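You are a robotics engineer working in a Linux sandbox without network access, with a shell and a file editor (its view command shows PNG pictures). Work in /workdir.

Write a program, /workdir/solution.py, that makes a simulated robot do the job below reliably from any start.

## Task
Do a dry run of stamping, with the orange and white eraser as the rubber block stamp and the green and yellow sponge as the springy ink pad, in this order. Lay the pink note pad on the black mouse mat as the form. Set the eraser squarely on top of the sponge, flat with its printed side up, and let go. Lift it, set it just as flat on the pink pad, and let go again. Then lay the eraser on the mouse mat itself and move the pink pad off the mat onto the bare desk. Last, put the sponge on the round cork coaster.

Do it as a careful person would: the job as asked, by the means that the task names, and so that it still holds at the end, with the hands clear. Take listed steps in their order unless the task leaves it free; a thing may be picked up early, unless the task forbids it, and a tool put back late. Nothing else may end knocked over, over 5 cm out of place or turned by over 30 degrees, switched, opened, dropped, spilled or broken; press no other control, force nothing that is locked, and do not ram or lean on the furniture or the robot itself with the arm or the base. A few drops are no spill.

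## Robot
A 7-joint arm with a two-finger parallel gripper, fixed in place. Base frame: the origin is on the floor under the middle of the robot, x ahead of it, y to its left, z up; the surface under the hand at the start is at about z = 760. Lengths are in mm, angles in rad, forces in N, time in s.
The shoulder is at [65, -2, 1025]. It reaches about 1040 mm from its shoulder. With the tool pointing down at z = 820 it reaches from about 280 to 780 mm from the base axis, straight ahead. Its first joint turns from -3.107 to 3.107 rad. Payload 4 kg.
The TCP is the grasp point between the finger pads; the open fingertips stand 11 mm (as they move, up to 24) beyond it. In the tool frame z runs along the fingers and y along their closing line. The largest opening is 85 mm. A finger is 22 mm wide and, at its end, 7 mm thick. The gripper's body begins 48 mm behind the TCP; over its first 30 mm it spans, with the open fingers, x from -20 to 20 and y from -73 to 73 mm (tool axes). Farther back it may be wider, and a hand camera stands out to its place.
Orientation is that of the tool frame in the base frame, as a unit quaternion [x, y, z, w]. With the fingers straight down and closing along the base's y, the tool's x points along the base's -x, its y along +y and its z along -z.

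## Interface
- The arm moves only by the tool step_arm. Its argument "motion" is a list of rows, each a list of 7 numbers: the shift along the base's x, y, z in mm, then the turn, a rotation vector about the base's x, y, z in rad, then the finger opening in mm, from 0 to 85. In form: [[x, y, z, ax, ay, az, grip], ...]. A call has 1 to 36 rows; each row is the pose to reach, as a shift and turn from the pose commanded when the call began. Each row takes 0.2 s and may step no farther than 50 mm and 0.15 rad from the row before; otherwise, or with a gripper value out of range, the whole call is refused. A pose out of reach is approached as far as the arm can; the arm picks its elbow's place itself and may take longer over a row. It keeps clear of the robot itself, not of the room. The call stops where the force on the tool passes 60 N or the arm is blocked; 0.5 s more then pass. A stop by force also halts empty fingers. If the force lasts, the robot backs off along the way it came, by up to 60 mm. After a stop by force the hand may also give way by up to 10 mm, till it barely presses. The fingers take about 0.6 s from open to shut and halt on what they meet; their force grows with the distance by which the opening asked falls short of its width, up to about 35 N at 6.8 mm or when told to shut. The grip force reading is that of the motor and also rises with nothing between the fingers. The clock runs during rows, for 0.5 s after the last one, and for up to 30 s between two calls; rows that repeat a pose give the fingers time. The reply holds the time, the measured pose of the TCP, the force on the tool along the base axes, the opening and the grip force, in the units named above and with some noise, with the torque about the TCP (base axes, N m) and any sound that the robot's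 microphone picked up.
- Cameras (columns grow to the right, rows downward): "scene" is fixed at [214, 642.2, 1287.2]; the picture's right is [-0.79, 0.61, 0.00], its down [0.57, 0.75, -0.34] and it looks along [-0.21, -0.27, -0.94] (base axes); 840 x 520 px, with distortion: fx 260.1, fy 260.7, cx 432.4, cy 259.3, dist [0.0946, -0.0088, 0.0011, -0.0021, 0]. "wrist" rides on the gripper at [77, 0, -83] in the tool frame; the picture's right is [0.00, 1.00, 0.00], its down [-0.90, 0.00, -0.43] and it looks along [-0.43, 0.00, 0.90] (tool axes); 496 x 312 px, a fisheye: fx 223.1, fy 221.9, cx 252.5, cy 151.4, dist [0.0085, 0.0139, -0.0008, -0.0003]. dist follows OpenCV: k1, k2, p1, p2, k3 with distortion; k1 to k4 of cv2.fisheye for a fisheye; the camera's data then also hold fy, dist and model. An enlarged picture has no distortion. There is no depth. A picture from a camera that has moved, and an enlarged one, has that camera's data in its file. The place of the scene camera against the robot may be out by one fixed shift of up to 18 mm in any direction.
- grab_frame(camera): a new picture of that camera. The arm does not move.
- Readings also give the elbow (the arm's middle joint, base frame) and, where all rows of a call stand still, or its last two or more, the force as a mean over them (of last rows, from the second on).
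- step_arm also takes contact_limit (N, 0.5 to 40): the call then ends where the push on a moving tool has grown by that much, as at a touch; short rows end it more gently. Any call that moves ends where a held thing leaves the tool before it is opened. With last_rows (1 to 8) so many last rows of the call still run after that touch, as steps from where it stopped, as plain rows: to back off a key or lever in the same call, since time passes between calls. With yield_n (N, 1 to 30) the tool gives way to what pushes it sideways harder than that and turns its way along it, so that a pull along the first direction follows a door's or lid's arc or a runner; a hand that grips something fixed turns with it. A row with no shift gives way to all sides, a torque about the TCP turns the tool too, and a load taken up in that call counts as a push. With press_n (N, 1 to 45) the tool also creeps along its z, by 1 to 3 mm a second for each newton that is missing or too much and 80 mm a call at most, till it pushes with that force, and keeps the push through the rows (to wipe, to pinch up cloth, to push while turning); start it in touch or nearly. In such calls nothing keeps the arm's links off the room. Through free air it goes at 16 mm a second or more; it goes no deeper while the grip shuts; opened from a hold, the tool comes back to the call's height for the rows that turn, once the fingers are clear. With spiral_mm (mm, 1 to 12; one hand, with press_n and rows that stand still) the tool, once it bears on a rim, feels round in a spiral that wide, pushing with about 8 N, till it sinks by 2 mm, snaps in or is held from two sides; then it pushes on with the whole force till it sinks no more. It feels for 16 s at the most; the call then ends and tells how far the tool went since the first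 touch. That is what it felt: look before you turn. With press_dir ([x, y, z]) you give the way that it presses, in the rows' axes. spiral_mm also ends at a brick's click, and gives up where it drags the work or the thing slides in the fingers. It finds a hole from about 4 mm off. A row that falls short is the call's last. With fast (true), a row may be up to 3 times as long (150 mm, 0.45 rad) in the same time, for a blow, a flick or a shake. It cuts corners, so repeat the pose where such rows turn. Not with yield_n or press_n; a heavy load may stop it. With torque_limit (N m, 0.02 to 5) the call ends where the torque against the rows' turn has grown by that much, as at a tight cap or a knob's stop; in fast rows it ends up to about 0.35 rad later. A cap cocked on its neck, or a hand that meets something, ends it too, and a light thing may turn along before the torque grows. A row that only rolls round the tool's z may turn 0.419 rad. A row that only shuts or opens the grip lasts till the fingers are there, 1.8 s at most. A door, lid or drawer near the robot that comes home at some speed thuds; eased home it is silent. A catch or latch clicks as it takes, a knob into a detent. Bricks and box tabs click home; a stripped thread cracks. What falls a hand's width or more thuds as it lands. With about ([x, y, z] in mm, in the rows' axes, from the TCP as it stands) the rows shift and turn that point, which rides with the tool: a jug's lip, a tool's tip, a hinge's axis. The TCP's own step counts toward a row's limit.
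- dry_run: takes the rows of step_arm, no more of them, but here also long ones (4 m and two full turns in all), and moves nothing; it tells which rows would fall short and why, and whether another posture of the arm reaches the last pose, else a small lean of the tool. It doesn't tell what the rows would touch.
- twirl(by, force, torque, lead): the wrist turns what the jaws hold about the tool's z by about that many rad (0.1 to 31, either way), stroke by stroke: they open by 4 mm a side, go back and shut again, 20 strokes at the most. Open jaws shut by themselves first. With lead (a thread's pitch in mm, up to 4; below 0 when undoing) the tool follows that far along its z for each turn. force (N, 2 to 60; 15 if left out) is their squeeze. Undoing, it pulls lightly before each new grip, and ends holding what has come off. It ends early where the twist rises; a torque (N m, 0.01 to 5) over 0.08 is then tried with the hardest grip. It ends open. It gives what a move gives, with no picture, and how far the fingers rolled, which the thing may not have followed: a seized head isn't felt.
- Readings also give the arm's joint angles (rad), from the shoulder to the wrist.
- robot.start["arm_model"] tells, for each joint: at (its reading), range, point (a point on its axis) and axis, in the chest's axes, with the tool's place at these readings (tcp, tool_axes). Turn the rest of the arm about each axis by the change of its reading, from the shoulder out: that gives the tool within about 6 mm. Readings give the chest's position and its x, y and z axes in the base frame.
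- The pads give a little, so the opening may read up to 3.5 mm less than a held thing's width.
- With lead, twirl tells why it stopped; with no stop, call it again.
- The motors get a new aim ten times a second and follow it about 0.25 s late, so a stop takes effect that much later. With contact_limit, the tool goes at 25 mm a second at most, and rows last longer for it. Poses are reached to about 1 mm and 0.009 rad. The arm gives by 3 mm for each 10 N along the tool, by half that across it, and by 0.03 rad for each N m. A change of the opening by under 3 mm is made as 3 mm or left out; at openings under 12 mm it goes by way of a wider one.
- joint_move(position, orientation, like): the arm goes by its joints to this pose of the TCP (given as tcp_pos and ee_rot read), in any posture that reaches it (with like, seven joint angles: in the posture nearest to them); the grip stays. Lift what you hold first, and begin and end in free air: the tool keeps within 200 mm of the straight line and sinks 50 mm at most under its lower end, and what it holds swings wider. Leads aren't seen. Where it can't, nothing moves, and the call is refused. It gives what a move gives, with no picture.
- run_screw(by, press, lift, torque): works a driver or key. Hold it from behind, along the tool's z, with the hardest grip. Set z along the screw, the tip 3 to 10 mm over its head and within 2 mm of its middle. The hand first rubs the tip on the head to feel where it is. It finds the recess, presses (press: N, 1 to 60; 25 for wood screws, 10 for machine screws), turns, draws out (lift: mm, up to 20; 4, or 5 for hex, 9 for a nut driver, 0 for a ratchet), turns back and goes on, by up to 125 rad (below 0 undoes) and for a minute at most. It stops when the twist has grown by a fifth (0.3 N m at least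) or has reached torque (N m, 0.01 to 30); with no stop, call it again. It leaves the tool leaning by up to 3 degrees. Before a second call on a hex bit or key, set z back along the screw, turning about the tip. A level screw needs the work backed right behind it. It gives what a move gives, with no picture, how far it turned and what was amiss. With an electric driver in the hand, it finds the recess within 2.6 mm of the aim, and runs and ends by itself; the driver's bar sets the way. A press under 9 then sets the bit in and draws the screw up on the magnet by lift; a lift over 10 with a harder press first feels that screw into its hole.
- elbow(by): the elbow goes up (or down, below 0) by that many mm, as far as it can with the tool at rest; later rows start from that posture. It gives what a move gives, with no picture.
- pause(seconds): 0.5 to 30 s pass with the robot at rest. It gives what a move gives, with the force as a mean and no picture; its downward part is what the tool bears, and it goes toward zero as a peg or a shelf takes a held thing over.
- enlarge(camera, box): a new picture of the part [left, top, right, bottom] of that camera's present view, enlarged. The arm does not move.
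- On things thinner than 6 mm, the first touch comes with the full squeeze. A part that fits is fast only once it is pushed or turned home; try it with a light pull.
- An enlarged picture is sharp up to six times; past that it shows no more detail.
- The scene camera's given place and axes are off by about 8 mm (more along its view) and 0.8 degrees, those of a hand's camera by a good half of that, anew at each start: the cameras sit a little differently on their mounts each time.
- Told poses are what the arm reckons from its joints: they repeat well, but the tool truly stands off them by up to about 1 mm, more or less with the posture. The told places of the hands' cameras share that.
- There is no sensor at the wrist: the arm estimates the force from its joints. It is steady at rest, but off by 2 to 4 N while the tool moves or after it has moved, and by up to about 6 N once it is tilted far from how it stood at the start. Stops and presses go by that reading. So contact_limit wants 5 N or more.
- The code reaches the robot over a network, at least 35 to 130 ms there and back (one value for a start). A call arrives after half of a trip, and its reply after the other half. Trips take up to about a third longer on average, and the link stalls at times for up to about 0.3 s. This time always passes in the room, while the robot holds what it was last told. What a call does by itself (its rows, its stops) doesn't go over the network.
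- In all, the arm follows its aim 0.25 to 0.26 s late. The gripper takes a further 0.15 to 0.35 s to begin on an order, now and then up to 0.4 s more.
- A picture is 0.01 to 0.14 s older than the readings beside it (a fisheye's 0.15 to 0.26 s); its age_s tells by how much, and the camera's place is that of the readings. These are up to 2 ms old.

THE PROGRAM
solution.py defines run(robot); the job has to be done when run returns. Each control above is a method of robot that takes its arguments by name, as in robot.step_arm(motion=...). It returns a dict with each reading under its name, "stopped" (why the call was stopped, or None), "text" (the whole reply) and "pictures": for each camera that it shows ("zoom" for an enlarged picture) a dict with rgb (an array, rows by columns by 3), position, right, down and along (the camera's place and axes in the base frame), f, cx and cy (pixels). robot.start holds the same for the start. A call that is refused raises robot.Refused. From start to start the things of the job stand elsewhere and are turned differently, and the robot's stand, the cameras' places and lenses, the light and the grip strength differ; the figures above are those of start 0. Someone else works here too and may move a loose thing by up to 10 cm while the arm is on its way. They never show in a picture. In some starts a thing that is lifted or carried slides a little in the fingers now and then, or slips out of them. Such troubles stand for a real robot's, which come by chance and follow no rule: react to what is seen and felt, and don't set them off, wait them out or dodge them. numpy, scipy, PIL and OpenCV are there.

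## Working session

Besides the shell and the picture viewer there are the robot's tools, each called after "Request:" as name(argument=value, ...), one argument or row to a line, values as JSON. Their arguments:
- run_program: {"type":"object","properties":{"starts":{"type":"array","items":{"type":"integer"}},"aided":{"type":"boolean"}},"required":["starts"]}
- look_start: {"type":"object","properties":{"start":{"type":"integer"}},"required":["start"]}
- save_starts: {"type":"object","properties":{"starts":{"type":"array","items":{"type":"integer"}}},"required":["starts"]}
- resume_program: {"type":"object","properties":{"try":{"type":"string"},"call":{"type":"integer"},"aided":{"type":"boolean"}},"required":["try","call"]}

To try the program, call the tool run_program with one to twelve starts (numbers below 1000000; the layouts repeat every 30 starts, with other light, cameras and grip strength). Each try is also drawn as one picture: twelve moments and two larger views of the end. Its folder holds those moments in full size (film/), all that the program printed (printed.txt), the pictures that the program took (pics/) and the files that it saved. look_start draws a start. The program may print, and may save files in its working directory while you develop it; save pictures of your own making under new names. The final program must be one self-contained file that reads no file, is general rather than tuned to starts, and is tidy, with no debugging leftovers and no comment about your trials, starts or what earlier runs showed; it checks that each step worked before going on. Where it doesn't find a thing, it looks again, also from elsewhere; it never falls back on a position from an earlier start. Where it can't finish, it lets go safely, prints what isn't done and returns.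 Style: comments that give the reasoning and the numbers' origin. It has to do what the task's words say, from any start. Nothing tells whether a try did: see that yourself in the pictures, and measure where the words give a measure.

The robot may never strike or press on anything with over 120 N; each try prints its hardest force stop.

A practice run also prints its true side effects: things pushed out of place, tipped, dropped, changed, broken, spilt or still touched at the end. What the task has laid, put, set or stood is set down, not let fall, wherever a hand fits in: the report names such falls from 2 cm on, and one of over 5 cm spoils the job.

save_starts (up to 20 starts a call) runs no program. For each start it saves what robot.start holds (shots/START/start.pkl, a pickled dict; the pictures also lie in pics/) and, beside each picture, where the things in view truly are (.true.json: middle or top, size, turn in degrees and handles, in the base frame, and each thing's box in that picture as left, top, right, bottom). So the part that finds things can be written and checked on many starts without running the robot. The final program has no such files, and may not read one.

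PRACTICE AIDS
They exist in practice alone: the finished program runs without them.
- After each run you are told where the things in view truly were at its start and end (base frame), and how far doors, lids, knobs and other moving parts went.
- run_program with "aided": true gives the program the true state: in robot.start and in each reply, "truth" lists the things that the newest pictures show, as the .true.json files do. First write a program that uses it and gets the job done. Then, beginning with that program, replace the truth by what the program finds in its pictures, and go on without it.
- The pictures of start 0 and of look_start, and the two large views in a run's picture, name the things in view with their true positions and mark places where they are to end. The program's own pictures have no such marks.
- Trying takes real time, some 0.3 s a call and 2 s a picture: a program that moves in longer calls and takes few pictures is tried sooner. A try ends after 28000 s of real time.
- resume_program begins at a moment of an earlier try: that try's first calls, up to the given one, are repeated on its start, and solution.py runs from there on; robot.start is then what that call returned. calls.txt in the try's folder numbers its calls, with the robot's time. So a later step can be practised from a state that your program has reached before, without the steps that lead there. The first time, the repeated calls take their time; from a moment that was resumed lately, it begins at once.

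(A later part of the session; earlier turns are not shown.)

View /workdir/dev/v.png

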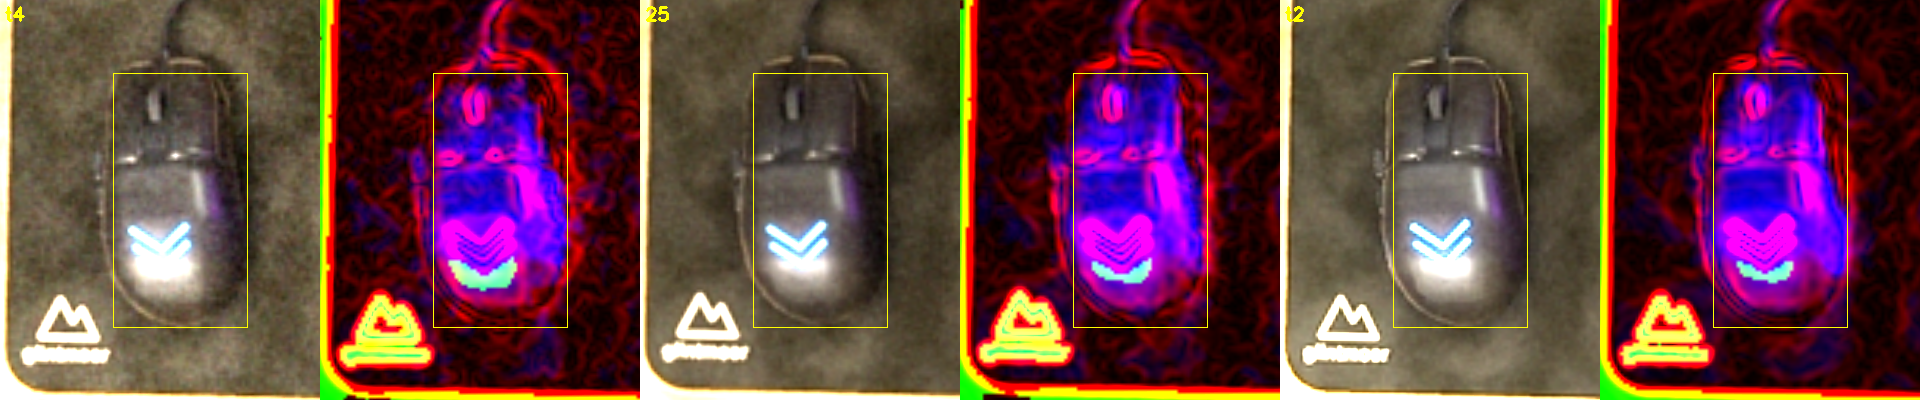

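```bash
cd /workdir && wc -l dev/main.py && sed -n 1,330p dev/main.py
```

```text
1009 dev/main.py
"""A dry run of stamping: pad to mat, eraser to sponge, pad and mat, pad to desk, sponge to coaster.

Everything is found through the hand camera, which is first calibrated on the note pad. The pictures
are gathered in a height map of the desk, and grips, places and routes are chosen on that map. Each
step is looked at afterwards and done again if it did not come off.

Lengths are in mm and angles in rad, in the robot's base frame unless a comment says otherwise.
"""
from collections import namedtuple

import cv2
import numpy as np
from scipy import ndimage, sparse
from scipy.optimize import least_squares
from scipy.spatial.transform import Rotation


class Mishap(Exception):
    """Something went wrong that another attempt may put right."""


# ------------------------------------------------------------------------------------- geometry

UP = np.array([0.0, 0.0, 1.0])
QUARTER = np.pi / 2


def wrap(angle, period=2 * np.pi):
    return (angle + period / 2) % period - period / 2


def spin(yaw):
    return Rotation.from_rotvec(yaw * UP).as_matrix()


def grid(*axes):
    return np.stack(np.meshgrid(*axes, indexing="ij"), -1).astype(float)


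def disc(diameter):
    return cv2.getStructuringElement(cv2.MORPH_ELLIPSE, (int(diameter) | 1,) * 2)


def morph(mask, operation, diameter):
    return cv2.morphologyEx(mask.astype(np.uint8), operation, disc(diameter)) > 0


class Pose(namedtuple("Pose", "pos axes")):
    """A place, and axes as the columns of a matrix."""

    def apply(self, points):
        return self.pos + points @ self.axes.T

    def local(self, points):
        return (points - self.pos) @ self.axes

    def then(self, other):
        return Pose(self.apply(other.pos), self.axes @ other.axes)

    def inverse(self):
        return Pose(self.local(np.zeros(3)), self.axes.T)

    def shifted(self, by):
        return Pose(self.pos + by, self.axes)

    def distance(self, other):
        return np.linalg.norm((self.pos - other.pos)[:2])

    @property
    def yaw(self):
        return np.arctan2(self.axes[1, 0], self.axes[0, 0])


# --------------------------------------------------------------------------------------- seeing

# Parts of the hand camera's 496 x 312 picture to enlarge: all of it, what lies ahead of the fingers,
# what lies about them, and the very middle.
WIDE, AHEAD, CLOSE, NARROW = [0, 0, 496, 312], [70, 0, 435, 190], [115, 15, 390, 290], [160, 60, 345, 245]


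class View:
    """An enlarged, hence undistorted, picture of the hand camera."""

    def __init__(self, picture, mount):
        self.rgb = picture["rgb"].astype(np.float32)
        self.f, self.centre = picture["f"], np.array([picture["cx"], picture["cy"]])
        self.told = Pose(np.array(picture["position"]),
                         np.column_stack([picture[axis] for axis in ("right", "down", "along")]))
        self.correct(mount)
        self.r, self.g, self.b = cv2.split(cv2.GaussianBlur(self.rgb, (0, 0), 1.0) + 2)
        # Log ratios of the colours change little with shadow and exposure.
        self.red, self.blue = np.log(self.r / self.g), np.log(self.b / self.g)
        # The desk top is the brightest yellowish thing about, so it gives the scale of brightness.
        self.clipped = self.r > 252
        self.yellowish = (((self.red > 0.05) | self.clipped) & (self.red < 0.45)
                          & (self.blue < -0.3) & (self.blue > -0.75))
        self.light = self.g / np.percentile(self.g[self.yellowish] if self.yellowish.any() else self.g, 95)

    def correct(self, mount):
        """Allow for how the camera truly sits: a shift and a rotation vector in its own axes."""
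        self.camera = self.told.then(Pose(mount[:3], Rotation.from_rotvec(mount[3:]).as_matrix()))

    def project(self, points):
        ahead = self.camera.local(points)
        return ahead[..., :2] / np.maximum(ahead[..., 2:], 1.0) * self.f + self.centre

    def rays(self, pixels):
        return np.column_stack([(pixels - self.centre) / self.f, np.ones(len(pixels))]) @ self.camera.axes.T

    def onto(self, pixels, z):
        """The points at height z that these pixels show."""
        rays = self.rays(pixels)
        return self.camera.pos + rays * (z - self.camera.pos[2]) / np.minimum(rays[:, 2:], -1e-3)

    def sample(self, image, points):
        """The image's values at a 2-d array of points; 0 outside the picture."""
        at = self.project(points).astype(np.float32)
        return cv2.remap(image.astype(np.float32), at[..., 0], at[..., 1], cv2.INTER_LINEAR)

    def grain(self, point):
        """The size of a pixel at that point."""
        return np.linalg.norm(point - self.camera.pos) / self.f


# Colours as (red, blue) log ratios: desk and cork (0.25, -0.5), floor (0.1, -0.1), pad (0.3, 0.05),
# sleeve (0.6, -1), sponge (-0.35, -0.3). The mat has a fifth of the desk's brightness.
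def wooden(view):
    return view.yellowish & (view.light > 0.35)


def black(view):
    return view.light < 0.35


def orange(view):
    return (view.red > 0.45) & (view.red < 1.1) & (view.blue < -0.45) & (view.g > 14)


def green(view):
    return (view.red < -0.13) & (view.red > -0.9) & (view.blue < -0.13)


def pink(view):
    # Glare washes the paper out; differences of the colours survive that better than their ratios.
    # Among dark things it is overexposed, and is then told from desk and floor by its blue alone.
    red, blue = view.r - view.g, view.b - view.g
    return (((red + blue > np.minimum(26, 0.28 * view.g)) & (blue > -0.25 * red) & (blue < 0.9 * red)
             & (view.red < 0.65) & (view.g > 35)) | (view.clipped & (blue > -1)))


class Thing:
    """A flat thing. Its pose is the middle of its underside, with x along its length.

    It is known by the coloured part of its top: `face` is the size of that, `shift` its place along
    x and `corner` the radius of its corners. `squeeze` is how far below its width the fingers are
    asked to shut, and `lean` the lean of the tool that suits it best.
    """

    def __init__(self, name, size, colour, face=None, shift=0.0, corner=0.0, squeeze=7.0, lean=0.0):
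        self.name, self.size, self.colour = name, np.array(size, float), colour
        self.squeeze, self.lean, self.height = squeeze, lean, size[2]
        self.face = np.array(face or size[:2], float)
        self.middle = np.array([shift, 0, self.height])
        self.sole = grid(*(np.linspace(-side / 2, side / 2, 7) for side in size[:2]), [0]).reshape(-1, 3)
        # Sixteen points on the straight part of each edge of the face, and their outward normals.
        self.normals = np.repeat([[1.0, 0, 0], [-1, 0, 0], [0, 1, 0], [0, -1, 0]], 16, axis=0)
        half = np.r_[self.face / 2, 0]
        along = np.cross(UP, self.normals) * np.tile(np.linspace(-1, 1, 16), 4)[:, None]
        self.rim = self.middle + self.normals * half + along * (half - corner - 2)


# The sizes are those measured on the things. The fingers reach their full force 7 mm under a rigid
# thing's width; the sponge holds with about 7 N when squashed by a third. The things that go to or
# come from the far end of the mat want a leaning tool, which reaches farther than an upright one.
PAD = Thing("note pad", (76, 76, 10), pink)
ERASER = Thing("eraser", (62, 22, 12), orange, face=(38, 22.4), shift=-11, lean=0.445)
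SPONGE = Thing("sponge", (96, 66, 32), green, face=(94.6, 65), corner=7, squeeze=22, lean=0.61)
MAT = Thing("mouse mat", (320, 274, 3), black, corner=20)
COASTER = Thing("coaster", (100, 100, 6), wooden)
DESK = Thing("bare desk", (0, 0, 0), wooden)

# `fit` is the share of the rim at which an edge was seen; `edges` are those pixels, for all the rim.
Sighting = namedtuple("Sighting", "pose fit edges seen")


def find_edges(view, thing, pose, colour, reach):
    """Across each rim point, the innermost strong edge within `reach` that has the colour inside.

    An edge farther out would be the foot of a side or a shadow.
    """
    pixel = view.grain(pose.pos)
    steps = np.arange(-reach - 4 * pixel, reach + 4 * pixel, pixel / 3)
    lines = pose.apply(thing.rim[:, None] + steps[:, None] * thing.normals[:, None])
    slope = ndimage.gaussian_filter1d(view.sample(view.rgb, lines), 2.5, axis=1, order=1, mode="nearest")
    slope = np.linalg.norm(slope, axis=2)
    inside = np.roll(view.sample(colour, lines), 9, axis=1) > 0.5       # three pixels farther in
    peaks = (inside & (slope >= np.roll(slope, 1, 1)) & (slope > np.roll(slope, -1, 1))
             & (np.abs(steps) < reach + pixel) & (slope > 0.6))
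    strength = np.where(peaks, slope, 0)
    first = (strength > 0.5 * strength.max(1, keepdims=True)).argmax(1)
    return view.project(lines[np.arange(len(first)), first]), peaks.any(1)


def misfit(view, thing, pose, edges):
    """How far outside the rim each edge pixel lies, in the plane of the face."""
    eye, rays = pose.local(view.camera.pos), view.rays(edges) @ pose.axes
    hits = eye + rays * (thing.height - eye[2]) / rays[:, 2:]
    return ((hits - thing.rim) * thing.normals).sum(1)


def track(view, thing, guess, height_doubt=2.0):
    """Fit the level face to the picture's edges, from a guess that is a few mm off at most."""
    doubt, colour = np.array([20, 20, height_doubt, 0.3]), thing.colour(view)

    def posed(x):
        return Pose(guess.pos + x[:3] * doubt[:3], spin(guess.yaw + x[3] * doubt[3]))

    def residuals(x):
        off = misfit(view, thing, posed(x), edges)[seen]
        return np.r_[off / np.sqrt(1 + 4 * np.abs(off) / reach), 0.4 * x]      # stray edges count less

    x = np.zeros(4)
    for reach in (1.5 + 0.06 * thing.face[1], 0.8 + 0.03 * thing.face[1], 1.2):
        edges, seen = find_edges(view, thing, posed(x), colour, reach)
        x = least_squares(residuals, x, method="lm").x
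    pose = posed(x)
    seen &= np.abs(misfit(view, thing, pose, edges)) < 0.4 + view.grain(pose.pos)
    # The colour has to fill the face and to end at its rim; a patch of lit keys does neither.
    inner, outer = view.sample(colour, pose.apply(np.array([
        thing.middle + 0.6 * (thing.rim - thing.middle), thing.rim + (4 + thing.height / 2) * thing.normals])))
    return Sighting(pose, seen.mean() * (inner.mean() > 0.5 > outer.mean()), edges, seen)


def guesses(view, thing, level):
    """Poses to fit from, for each patch of the thing's colour, if it lay at height `level`."""
    patches = morph(thing.colour(view), cv2.MORPH_OPEN, 3).astype(np.uint8)
    for outline in cv2.findContours(patches, cv2.RETR_EXTERNAL, cv2.CHAIN_APPROX_SIMPLE)[0]:
        if cv2.contourArea(outline) < 25:
            continue
        points = view.onto(outline[:, 0].astype(float), level + thing.height)
        middle, sides, degrees = cv2.minAreaRect(points[:, :2].astype(np.float32))
        yaw = np.radians(degrees) + QUARTER * (sides[1] > sides[0])
        missing = thing.face - sorted(sides, reverse=True)
        if (np.abs(missing) > 0.55 * thing.face).any():
            continue
        patch = Pose(np.r_[middle, level + thing.height], spin(yaw))
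        if thing is ERASER:
            # Its x points to the white end, which is much bluer than anything that it may lie on.
            beyond = grid([1, -1], np.linspace(23, 36, 9), [0, 0])[:, :, 0]
            beyond[..., 0], beyond[..., 1] = beyond[..., 0] * beyond[..., 1], 0
            white = view.sample(view.b * (view.red < 0.22) * (view.blue > -0.3), patch.apply(beyond)).mean(1)
            patch = Pose(patch.pos, spin(yaw + np.pi * white.argmax()))
        # A patch of the wrong size is partly hidden or takes in a side: one of its corners is true.
        for x, y, _ in grid(*([-m / 2, m / 2] if abs(m) > 5 else [0] for m in missing), [0]).reshape(-1, 3):
            yield Pose(patch.apply(np.array([x, y, 0]) - thing.middle), patch.axes)


def best_sighting(view, thing, poses, height_doubt=2.0):
    """The best fit from these poses, or None if not even two sides' worth of edge is there."""
    sightings = [track(view, thing, pose, height_doubt) for pose in poses]
    return max((s for s in sightings if s.fit > 0.45), key=lambda s: s.fit, default=None)


def confirms(view, thing, pose):
    """Whether a partly hidden thing is where it should be: a piece of an edge each way will do."""
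    sighting = track(view, thing, pose, height_doubt=4)
    return sighting.pose.distance(pose) < 6 and sighting.seen.reshape(2, -1).sum(1).min() >= 4


def print_contrast(view, pose):
    top = grid(np.arange(-16, 16, 0.3), np.arange(-8, 8, 0.3), [0])[:, :, 0] + ERASER.middle
    red = np.log(view.sample(cv2.GaussianBlur(view.rgb[..., 0], (0, 0), 0.7), pose.apply(top)) + 5)
    return np.percentile(cv2.morphologyEx(red, cv2.MORPH_BLACKHAT, disc(6 / 0.3)), [50, 92])


def solve_mount(views, sightings, level=None):
    """Find how the camera sits on the hand from views of the note pad, and the desk's height with it.

    Returns the mount, the pad's pose and the rms misfit. The mount is off by some 5 mm and 0.01 rad.
    """
    doubt = np.array([5, 5, 5, 0.01, 0.01, 0.01])
    first = sightings[0].pose

    def residuals(x):
        parts = [x[:6], [0 if level is None else 10 * (x[8] - level)]]
        for view, sighting in zip(views, sightings):
            view.correct(x[:6] * doubt)
            alike = wrap(x[9] - sighting.pose.yaw, QUARTER)         # the pad is square
            pose = Pose(x[6:9], spin(sighting.pose.yaw + alike))
            parts.append(misfit(view, PAD, pose, sighting.edges)[sighting.seen] / 2)
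        return np.concatenate(parts)

    fit = least_squares(residuals, np.r_[np.zeros(6), first.pos, first.yaw], x_scale="jac")
    return fit.x[:6] * doubt, Pose(fit.x[6:9], spin(fit.x[9])), 2 * np.sqrt(np.mean(fit.fun[7:] ** 2))


def front_edge(view, pad):
    """A frame on the desk's front edge, with y inward: the longest border of wood this side of the pad."""
    wood = morph(wooden(view), cv2.MORPH_OPEN, 3)
    border = np.argwhere(wood & ~morph(wood, cv2.MORPH_ERODE, 3))[:, ::-1].astype(float)
    points = view.onto(border, pad.pos[2]) - pad.pos
    points = points[np.linalg.norm(points, axis=1) < 500]
    inward = [spin(azimuth(pad.pos) + turn)[:, 0] for turn in np.arange(-1.1, 1.1, 0.008)]
    depths = np.arange(-300, 0, 3.0)
    votes = np.array([np.histogram(points @ normal, depths)[0] for normal in inward])
    which, row = np.unravel_index(votes.argmax(), votes.shape)
    line = points[np.abs(points @ inward[which] - depths[row] - 1.5) < 4]
    if len(line) < 100:
        raise Mishap("the desk's front edge is not to be seen")
    along = np.linalg.svd(line - line.mean(0), full_matrices=False)[2][0]
    along *= np.sign(np.cross(UP, along) @ inward[which])
    foot = line.mean(0) - along * (line.mean(0) @ along)
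    return Pose(pad.pos + foot, spin(np.arctan2(along[1], along[0])))


# ------------------------------------------------------------------------------------- the desk

class Desk:
    """A map of the desk top, and where the things of the job were last seen."""

    CELL = 2.0
    CORNER = np.array([-800.0, -100.0])     # of the map, in the frame of the front edge
    # What is not seen to be bare is taken to be as high as what stands there: the keyboard (32) on
    # the desk, the mouse (44) on the mat, the computer beyond the mat. Narrow marks are cables.
    ON_DESK, ON_MAT, BEYOND_MAT, CABLE = 33.0, 45.0, 450.0, 7.0

    def __init__(self, frame):
        self.frame, self.level = frame, frame.pos[2]
        self.local = grid(np.arange(self.CORNER[0], 800, self.CELL),
                          np.arange(self.CORNER[1], 500, self.CELL), [0])[:, :, 0]
```

```bash
cd /workdir && sed -n 330,680p dev/main.py
```

```text
                          np.arange(self.CORNER[1], 500, self.CELL), [0])[:, :, 0]
        self.points, self.depth = frame.apply(self.local), self.local[..., 1]
        self.bare_wood, self.bare_mat = np.zeros(self.depth.shape, bool), np.ones(self.depth.shape, bool)
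        self.poses = {}

    def cells(self, points):
        index = np.rint((self.frame.local(points)[..., :2] - self.CORNER) / self.CELL).astype(int)
        return tuple(np.moveaxis(np.clip(index, 0, np.array(self.depth.shape) - 1), -1, 0))

    def cover(self, thing, margin=0.0, pose=None):
        """The cells under a thing."""
        offset = np.abs((pose or self.poses[thing]).local(self.points)[..., :2])
        if thing is COASTER:
            return np.linalg.norm(offset, axis=-1) <= thing.size[0] / 2 + margin
        return (offset <= thing.size[:2] / 2 + margin).all(-1)

    def hidden(self, view, things):
        """The cells that these things or the fingers keep the camera from seeing."""
        mask = np.zeros(self.depth.shape, np.uint8)
        for thing, pose in things.items():
            corners = pose.apply(np.vstack([thing.sole, thing.sole + thing.height * UP]))
            shade = self.cells(view.onto(view.project(corners), self.level + MAT.height))
            cv2.fillConvexPoly(mask, cv2.convexHull(np.column_stack(shade[::-1]).astype(np.int32)), 1)
        return morph(mask, cv2.MORPH_DILATE, 10 / self.CELL)

    def beyond_mat(self):
        """How far each cell lies past the end of the mat that is away from the keyboard's side."""
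        middle = self.frame.local(self.poses[MAT].pos)[0]
        return np.sign(middle) * (self.local[..., 0] - middle) - MAT.size[0] / 2

    def heights(self, without=()):
        """The height of each cell over the desk top; 0 also in front of the desk."""
        mat = self.cover(MAT)
        unknown = ~np.where(mat, self.bare_mat, self.bare_wood) & (self.depth > 0)
        heights = np.where(mat, MAT.height, 0.0)
        heights[morph(unknown, cv2.MORPH_OPEN, 5 / self.CELL)] = self.CABLE
        solid = np.select([mat, self.beyond_mat() > 0], [self.ON_MAT, self.BEYOND_MAT], self.ON_DESK)
        heights = np.where(morph(unknown, cv2.MORPH_OPEN, 22 / self.CELL), solid, heights)
        for thing, pose in self.poses.items():
            if thing is not MAT and thing not in without:
                heights = np.maximum(heights, self.cover(thing) * (pose.pos[2] + thing.height - self.level))
        return heights.astype(np.float32)

    def note(self, thing, pose):
        """A thing that lies low has nothing else under it."""
        self.poses[thing] = pose
        if pose.pos[2] < self.level + MAT.height + 1:
            under = self.cover(thing, 3)
            self.bare_wood |= under
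            self.bare_mat |= under

    def see_wood(self, view):
        """A cell is bare once any picture has shown wood there; others may have had it hidden."""
        near = np.linalg.norm(self.points - view.camera.pos, axis=-1) < 2.2 * view.f     # pixels under 2.2 mm
        self.bare_wood |= near & (view.sample(wooden(view), self.points) > 0.5)

    def see_things(self, view, held=None):
        """Note which of the three loose things the picture shows, and return them."""
        seen = []
        for thing in (SPONGE, PAD, ERASER):     # the eraser last: it may lie on the others
            if thing is held:
                continue
            heights = self.heights(without=(thing, held, ERASER))
            ground = self.cover(MAT) * MAT.height
            poses = []
            # A guess holds good if it lies at the height of what the map has under it. Where the map
            # is not sure that it is bare, the thing may as well lie on the desk or the mat itself.
            for level in (0, MAT.height + PAD.height, self.ON_DESK):
                for pose in guesses(view, thing, self.level + level):
                    under = self.cells(pose.apply(thing.sole * 0.6))
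                    floors = [np.median(heights[under]), np.median(ground[under])]
                    poses += [pose.shifted((floor - level) * UP) for floor in set(floors) if abs(floor - level) < 5]
            sighting, old = best_sighting(view, thing, poses, height_doubt=0.1), self.poses.get(thing)
            # A partial view is less exact, so it only confirms the old pose where it can.
            if old and not (sighting and sighting.fit > 0.7) and confirms(view, thing, old):
                seen.append(thing)
            elif sighting:
                self.note(thing, sighting.pose)
                seen.append(thing)
        return seen

    def find_mat(self, view):
        """Roughly, as the black rectangle of its size that is best framed by wood."""
        dark, wood = (view.sample(colour(view), self.points)[::2, ::2] for colour in (black, wooden))
        offsets = grid(*[np.arange(-220, 221, 2 * self.CELL)] * 2, [0])[:, :, 0]
        best = (0.6, None)      # a mat in full view scores about 1.7
        for turn in np.arange(-0.4, 0.41, 0.05):
            outside = (np.abs(offsets @ spin(turn))[..., :2] - MAT.size[:2] / 2).max(-1)
            inside, border = (mask / mask.sum() for mask in (outside < 0, np.abs(outside - 7) < 7))
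            score = (cv2.filter2D(dark - 2 * wood, -1, inside, borderType=cv2.BORDER_CONSTANT)
                     + cv2.filter2D(wood, -1, border, borderType=cv2.BORDER_CONSTANT))
            if score.max() > best[0]:
                middle = self.points[::2, ::2][np.unravel_index(score.argmax(), score.shape)]
                best = (score.max(), Pose(middle, spin(self.frame.yaw + turn)))
        return best[1]

    def see_mat(self, view):
        """Map what stands on the mat, besides the things of the job.

        The mouse is as black as the cloth, but bluer, and it has an outline where the cloth is even.
        """
        points, grain = self.points + MAT.height * UP, view.grain(self.poses[MAT].pos)
        smooth = cv2.GaussianBlur(view.rgb, (0, 0), 2 / grain) + 2
        blue = view.sample(np.log(smooth[..., 2] / smooth[..., 1]), points)
        slope = view.sample(np.hypot(*np.gradient(np.log(view.g + 6))), points)
        logo = view.sample((view.light > 0.4) & (np.abs(view.red) < 0.25) & (view.blue < 0), points) > 0.1
        things = {thing: pose for thing, pose in self.poses.items() if thing is not MAT}
        cloth = self.cover(MAT, -8) & ~self.hidden(view, things) & ~morph(logo, cv2.MORPH_DILATE, 10 / self.CELL)
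        edges = cloth & (slope > 4.5 * np.median(slope[cloth]))
        # Coloured light makes the cloth bluer too, but without edges.
        odd = edges | (cloth & (blue > np.median(blue[cloth]) + 0.1) & morph(edges, cv2.MORPH_DILATE, 16 / self.CELL))
        odd = ndimage.binary_fill_holes(morph(odd, cv2.MORPH_CLOSE, 14 / self.CELL))
        # The outline has gaps; the hull of a thick patch and the edges round it closes them.
        cores, count = ndimage.label(morph(odd, cv2.MORPH_OPEN, 28 / self.CELL))
        taken = odd.astype(np.uint8)
        for core in range(1, count + 1):
            body = odd & morph(cores == core, cv2.MORPH_DILATE, 24 / self.CELL)
            cv2.fillConvexPoly(taken, cv2.convexHull(np.argwhere(body)[:, ::-1].astype(np.int32)), 1)
        self.bare_mat = taken == 0

    def see_coaster(self, view, covering=None):
        """Note the coaster if the picture shows it; `covering` is the pose of the sponge, if near it.

        Cork has the desk's colour, but is several times as speckled.
        """
        brightness = np.log(view.rgb[..., 1] + 8)
        speckle = np.abs(cv2.GaussianBlur(brightness, (0, 0), 0.8) - cv2.GaussianBlur(brightness, (0, 0), 2.5))
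        speckle = cv2.medianBlur(np.clip(4000 * speckle, 0, 255).astype(np.uint8), 11)
        wood = morph(morph(wooden(view), cv2.MORPH_CLOSE, 5), cv2.MORPH_ERODE, 9)     # edges look speckled too
        if not wood.any():
            return False
        cork = speckle > 2.2 * np.percentile(speckle[wood], 30) + 8
        evidence = view.sample(wood * np.where(cork, 1, -1), self.points + COASTER.height * UP)
        kernel = disc(COASTER.size[0] / self.CELL).astype(np.float32)
        if covering:
            evidence[self.hidden(view, {SPONGE: covering})] = 0
        score = cv2.filter2D(evidence, -1, kernel / kernel.sum())
        if covering:
            # A strip of cork fits many places; then the one where it was seen last is the likeliest.
            score -= 2e-5 * np.minimum(np.linalg.norm(self.points - self.poses[COASTER].pos, axis=-1), 25) ** 2
        if score.max() < (0.02 if covering else 0.45):
            return False
        self.note(COASTER, Pose(self.points[np.unravel_index(score.argmax(), score.shape)], self.frame.axes))
        return True

    def places(self, thing, support):
        """The poses in which a thing may be set on a support."""
        if support is COASTER:
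            turns, bases = np.arange(0, 2 * np.pi, np.pi / 12), [self.poses[support]]
        elif support is SPONGE:
            turns, bases = (0, np.pi), [self.poses[support]]
        else:
            turns = np.arange(4) * QUARTER if support is PAD else (0, np.pi) if thing is ERASER else np.arange(4) * QUARTER
            bases = [self.poses[support]] if support is PAD else [self.free_spot(thing, support)]
        return [base.then(Pose(support.height * UP, spin(turn))) for base in bases for turn in turns]

    def free_spot(self, thing, support):
        """The nearest spot on the mat or the bare desk with room for a thing and the fingers."""
        free = (np.abs(self.heights(without=(thing,)) - support.height) < 1) & (self.depth > -3)
        # The hand needs more room than the fingers beside the computer and under the monitor.
        free &= (self.beyond_mat() < -30) & (self.depth < 300)
        if support is DESK:
            free &= ~self.cover(MAT, 15)
        room = ndimage.distance_transform_edt(free) * self.CELL
        footprint = (100, 76) if thing is PAD else (62, 50)     # with the open fingers
        room = ndimage.minimum_filter(room, (np.array(footprint) // self.CELL).astype(int) | 1)
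        if room.max() == 0:
            raise Mishap(f"there is no room on the {support.name}")
        score = np.minimum(room, 15) - 0.01 * np.linalg.norm(self.points - self.poses[thing].pos, axis=-1)
        score[room == 0] = -np.inf
        return Pose(self.points[np.unravel_index(score.argmax(), score.shape)], self.frame.axes)

    def rests_on(self, thing, support):
        """Whether a thing was last seen where the task wants it."""
        pose = self.poses[thing]
        if support is DESK:
            return pose.pos[2] < self.level + 1 and not (self.cover(thing, 3) & self.cover(MAT)).any()
        base = self.poses[support]
        if abs(pose.pos[2] - base.pos[2] - support.height) > 4:
            return False
        if support is MAT:
            return not (self.cover(thing) & ~self.cover(MAT)).any()
        # "Squarely": in the middle, and lengthwise along the sponge.
        askew = support is SPONGE and abs(wrap(pose.yaw - base.yaw, np.pi)) > 0.15
        return pose.distance(base) < 10 and not askew

    def route(self, thing, outline, start, goal, turn):
        """Points 10 mm apart along the way on which a thing would come to least harm if it slipped out.

        That way keeps over level, low ground, off the front edge and away from the monitor at the back.
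        """
        heights, depth, points = (a[::2, ::2] for a in (np.minimum(self.heights(without=(thing,)), 60), self.depth, self.points))
        cell = 2 * self.CELL
        swept = np.vstack([outline @ spin(start.yaw - self.frame.yaw + t).T for t in np.linspace(0, turn, 9)])
        kernel = np.zeros((41, 41), np.uint8)
        cv2.fillConvexPoly(kernel, cv2.convexHull(np.rint(swept[:, 1::-1] / cell + 20).astype(np.int32)), 1)
        top = cv2.dilate(heights, cv2.dilate(kernel, disc(16 / cell)))
        bottom = cv2.erode(heights, disc(thing.size[0] / 2 / cell))
        cost = (1 + (top - bottom) / 3 + top / 20 + np.maximum(depth - 180, 0) / 10
                + np.maximum(50 - depth, 0) ** 2 / 150).ravel()
        index = np.arange(cost.size).reshape(heights.shape)
        pairs = [(index[1:], index[:-1], 1), (index[:, 1:], index[:, :-1], 1),
                 (index[1:, 1:], index[:-1, :-1], 2 ** 0.5), (index[1:, :-1], index[:-1, 1:], 2 ** 0.5)]
        graph = sum(sparse.csr_matrix((length * (cost[a] + cost[b]).ravel(), (a.ravel(), b.ravel())), (cost.size,) * 2)
                    for a, b, length in pairs)
        first, last = (index[tuple(i // 2 for i in self.cells(pose.pos))] for pose in (start, goal))
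        toward_goal = sparse.csgraph.dijkstra(graph, directed=False, indices=last, return_predecessors=True)[1]
        nodes = [first]
        while nodes[-1] != last:
            nodes.append(toward_goal[nodes[-1]])
        path = ndimage.gaussian_filter1d(points.reshape(-1, 3)[nodes], 2, axis=0, mode="nearest")
        path = np.vstack([start.pos, path[2:-2], goal.pos])[:, :2]
        run = np.r_[0, np.cumsum(np.linalg.norm(np.diff(path, axis=0), axis=1))]
        marks = np.linspace(0, run[-1], int(run[-1] / 10) + 2)
        return np.column_stack([np.interp(marks, run, axis) for axis in path.T] + [np.full(len(marks), self.level)])


# -------------------------------------------------------------------------------------- the arm

# From the robot's description.
SHOULDER = np.array([60.0, 0.0, 1025.0])
WRIST = 309.0                               # from the wrist's middle to the TCP
REACH = 720.0                               # from the shoulder to the wrist; 735 with a straight elbow
CAMERA = np.array([77.0, 0.0, -83.0])       # in the tool frame
LOOK_DOWN = 0.445                           # the lean at which the camera looks straight down
WIDEST = 85.0
DESK_LEVEL = 760.0                          # roughly; it is measured before anything is picked up


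def azimuth(point):
    return np.arctan2(point[1] - SHOULDER[1], point[0] - SHOULDER[0])


def tool_axes(yaw, lean):
    """The fingers close level; the camera's side faces `yaw`, and the fingers lean toward it."""
    c, s = np.cos(lean), np.sin(lean)
    return spin(yaw) @ np.array([[c, 0, s], [0, -1, 0], [s, 0, -c]])


def facing(tool):
    """How far the camera's side is turned from straight outward: about the last joint's angle."""
    return wrap(tool.yaw - azimuth(tool.pos))


def stretch(tool):
    return np.linalg.norm(tool.apply(-WRIST * UP) - SHOULDER)


def fingertip(opening):
    """How far the fingertips stand beyond the TCP: they swing on links of 57 mm, 24 beyond at most."""
    return 24 - 57.15 + np.sqrt(57.15 ** 2 - (opening / 2 - 5.5) ** 2)


def hand_outline(opening):
    """Points on the hand, in the tool frame."""
    tip, y = fingertip(opening), opening / 2
    parts = [grid([-11, 0, 11], [y, y + 7], [tip, tip - 18]),           # finger
             grid([-14, 0, 14], [y, y + 14, y + 27], [tip - 37]),       # knuckle
             grid([-20, 20], [0, 35, 73], [-48]),                       # body
             grid([-45, 95], [0, 45], [-83]),                           # camera
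             grid([-45, 45], [0, 45], [-200, -WRIST])]                  # wrist
    half = np.vstack([part.reshape(-1, 3) for part in parts])
    return np.vstack([half, half * [1, -1, 1]])


class Grip:
    """A way to hold a thing; `tool` is the tool's pose in the thing's frame."""

    def __init__(self, thing, quarters, lean):
        self.thing, self.width = thing, thing.size[1 - quarters % 2]
        self.opening, self.shut = min(self.width + 16, WIDEST), self.width - thing.squeeze
        # The fingers reach as far down the sides as they can without touching what lies under them.
        # The sponge is high enough to leave more, since it gives and its fingers shut farther.
        tip, spare = fingertip(self.width if thing is not SPONGE else self.shut), 5 if thing is SPONGE else 1.3
        axes = tool_axes(quarters * QUARTER, lean)
        pos = -axes[:, 2] * (tip - thing.height / 2)
        pos[2] = spare + tip * np.cos(lean) + 11 * np.sin(lean)
        self.tool = Pose(pos, axes)
        self.cost = 10 * abs(lean - thing.lean) + (self.width - thing.size[1]) / 8

    def outline(self, opening):
        """Points on the hand and the thing, in the thing's frame."""
        return np.vstack([self.tool.apply(hand_outline(opening)), self.thing.sole])


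class Arm:
    """Moves of the tool, given as poses whose closing line is level."""

    def __init__(self, robot):
        self.robot, self.opening = robot, WIDEST
        self.read(robot.start)

    def read(self, reply):
        self.tool = Pose(np.array(reply["tcp_pos"]), Rotation.from_quat(reply["ee_rot"]).as_matrix())
        self.width, self.force = reply["grip_width"], reply["grip_force"]
        self.last_joint = reply["joint angles"][6]

    def rows(self, poses, speed):
        """Tool poses 0.2 s apart. The yaw goes the way round that keeps the last joint in its range."""
        keys = np.array([[*p.pos, facing(p), np.arctan2(p.axes[2, 0], -p.axes[2, 2])] for p in [self.tool, *poses]])
        keys[0, 3] = self.last_joint + wrap(keys[0, 3] - self.last_joint)
        keys[:, 3] += np.unwrap([azimuth(key) for key in keys])
        steps = np.diff(keys, axis=0)
        time = np.r_[0, np.cumsum(np.maximum(np.linalg.norm(steps[:, :3], axis=1) / (0.2 * speed),
                                             np.linalg.norm(steps[:, 3:], axis=1) / 0.13) + 1e-6)]
        ticks = np.linspace(0, time[-1], int(time[-1]) + 2)[1:]
        rows = np.column_stack([np.interp(ticks, time, column) for column in keys.T])
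        return [Pose(row[:3], tool_axes(*row[3:])) for row in rows]

    def move(self, *poses, speed=200.0, feel=False):
        """Go through these poses. With `feel`, stop at a touch, and return whether there was one."""
        rows = self.rows(poses, speed)
        rows.append(rows[-1])       # lets the arm settle before a picture
        for first in range(0, len(rows), 36):
            motion = [[*(row.pos - self.tool.pos).tolist(),
                       *Rotation.from_matrix(row.axes @ self.tool.axes.T).as_rotvec().tolist(), float(self.opening)]
                      for row in rows[first:first + 36]]
            # 6 N is just clear of the force estimate's drift.
            reply = self.robot.step_arm(motion=motion, **({"contact_limit": 6} if feel else {}))
            self.read(reply)
            if reply["stopped"]:
                if feel:
                    return True
                raise Mishap(reply["stopped"])
        if np.linalg.norm(self.tool.pos - poses[-1].pos) > 8:
            raise Mishap("the arm fell short of its aim")
        return False

    def fingers(self, opening):
        self.opening = opening
        self.read(self.robot.step_arm(motion=[[0, 0, 0, 0, 0, 0, float(opening)]]))

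    def holds(self, grip):
        """Empty fingers go all the way and report no force; the sponge leaves them 2 mm short."""
        return self.force > 2 and grip.shut + 0.5 < self.width < grip.width + 3

    def withdraw(self, distance):
        """Back out along the tool's axis, the one way in which the hand sweeps no new room."""
        self.move(self.tool.shifted(-distance * self.tool.axes[:, 2]), speed=120)

    def look(self, box, mount):
        return View(self.robot.enlarge(camera="wrist", box=box)["pictures"]["zoom"], mount)


def viewpoint(target, height, yaw, lean=LOOK_DOWN):
    """The tool pose from which the camera looks at a point from `height` above it."""
    axes = tool_axes(yaw, lean)
    camera = target + height * (UP - np.tan(lean - LOOK_DOWN) * spin(yaw)[:, 0])
    return Pose(camera - axes @ CAMERA, axes)
```

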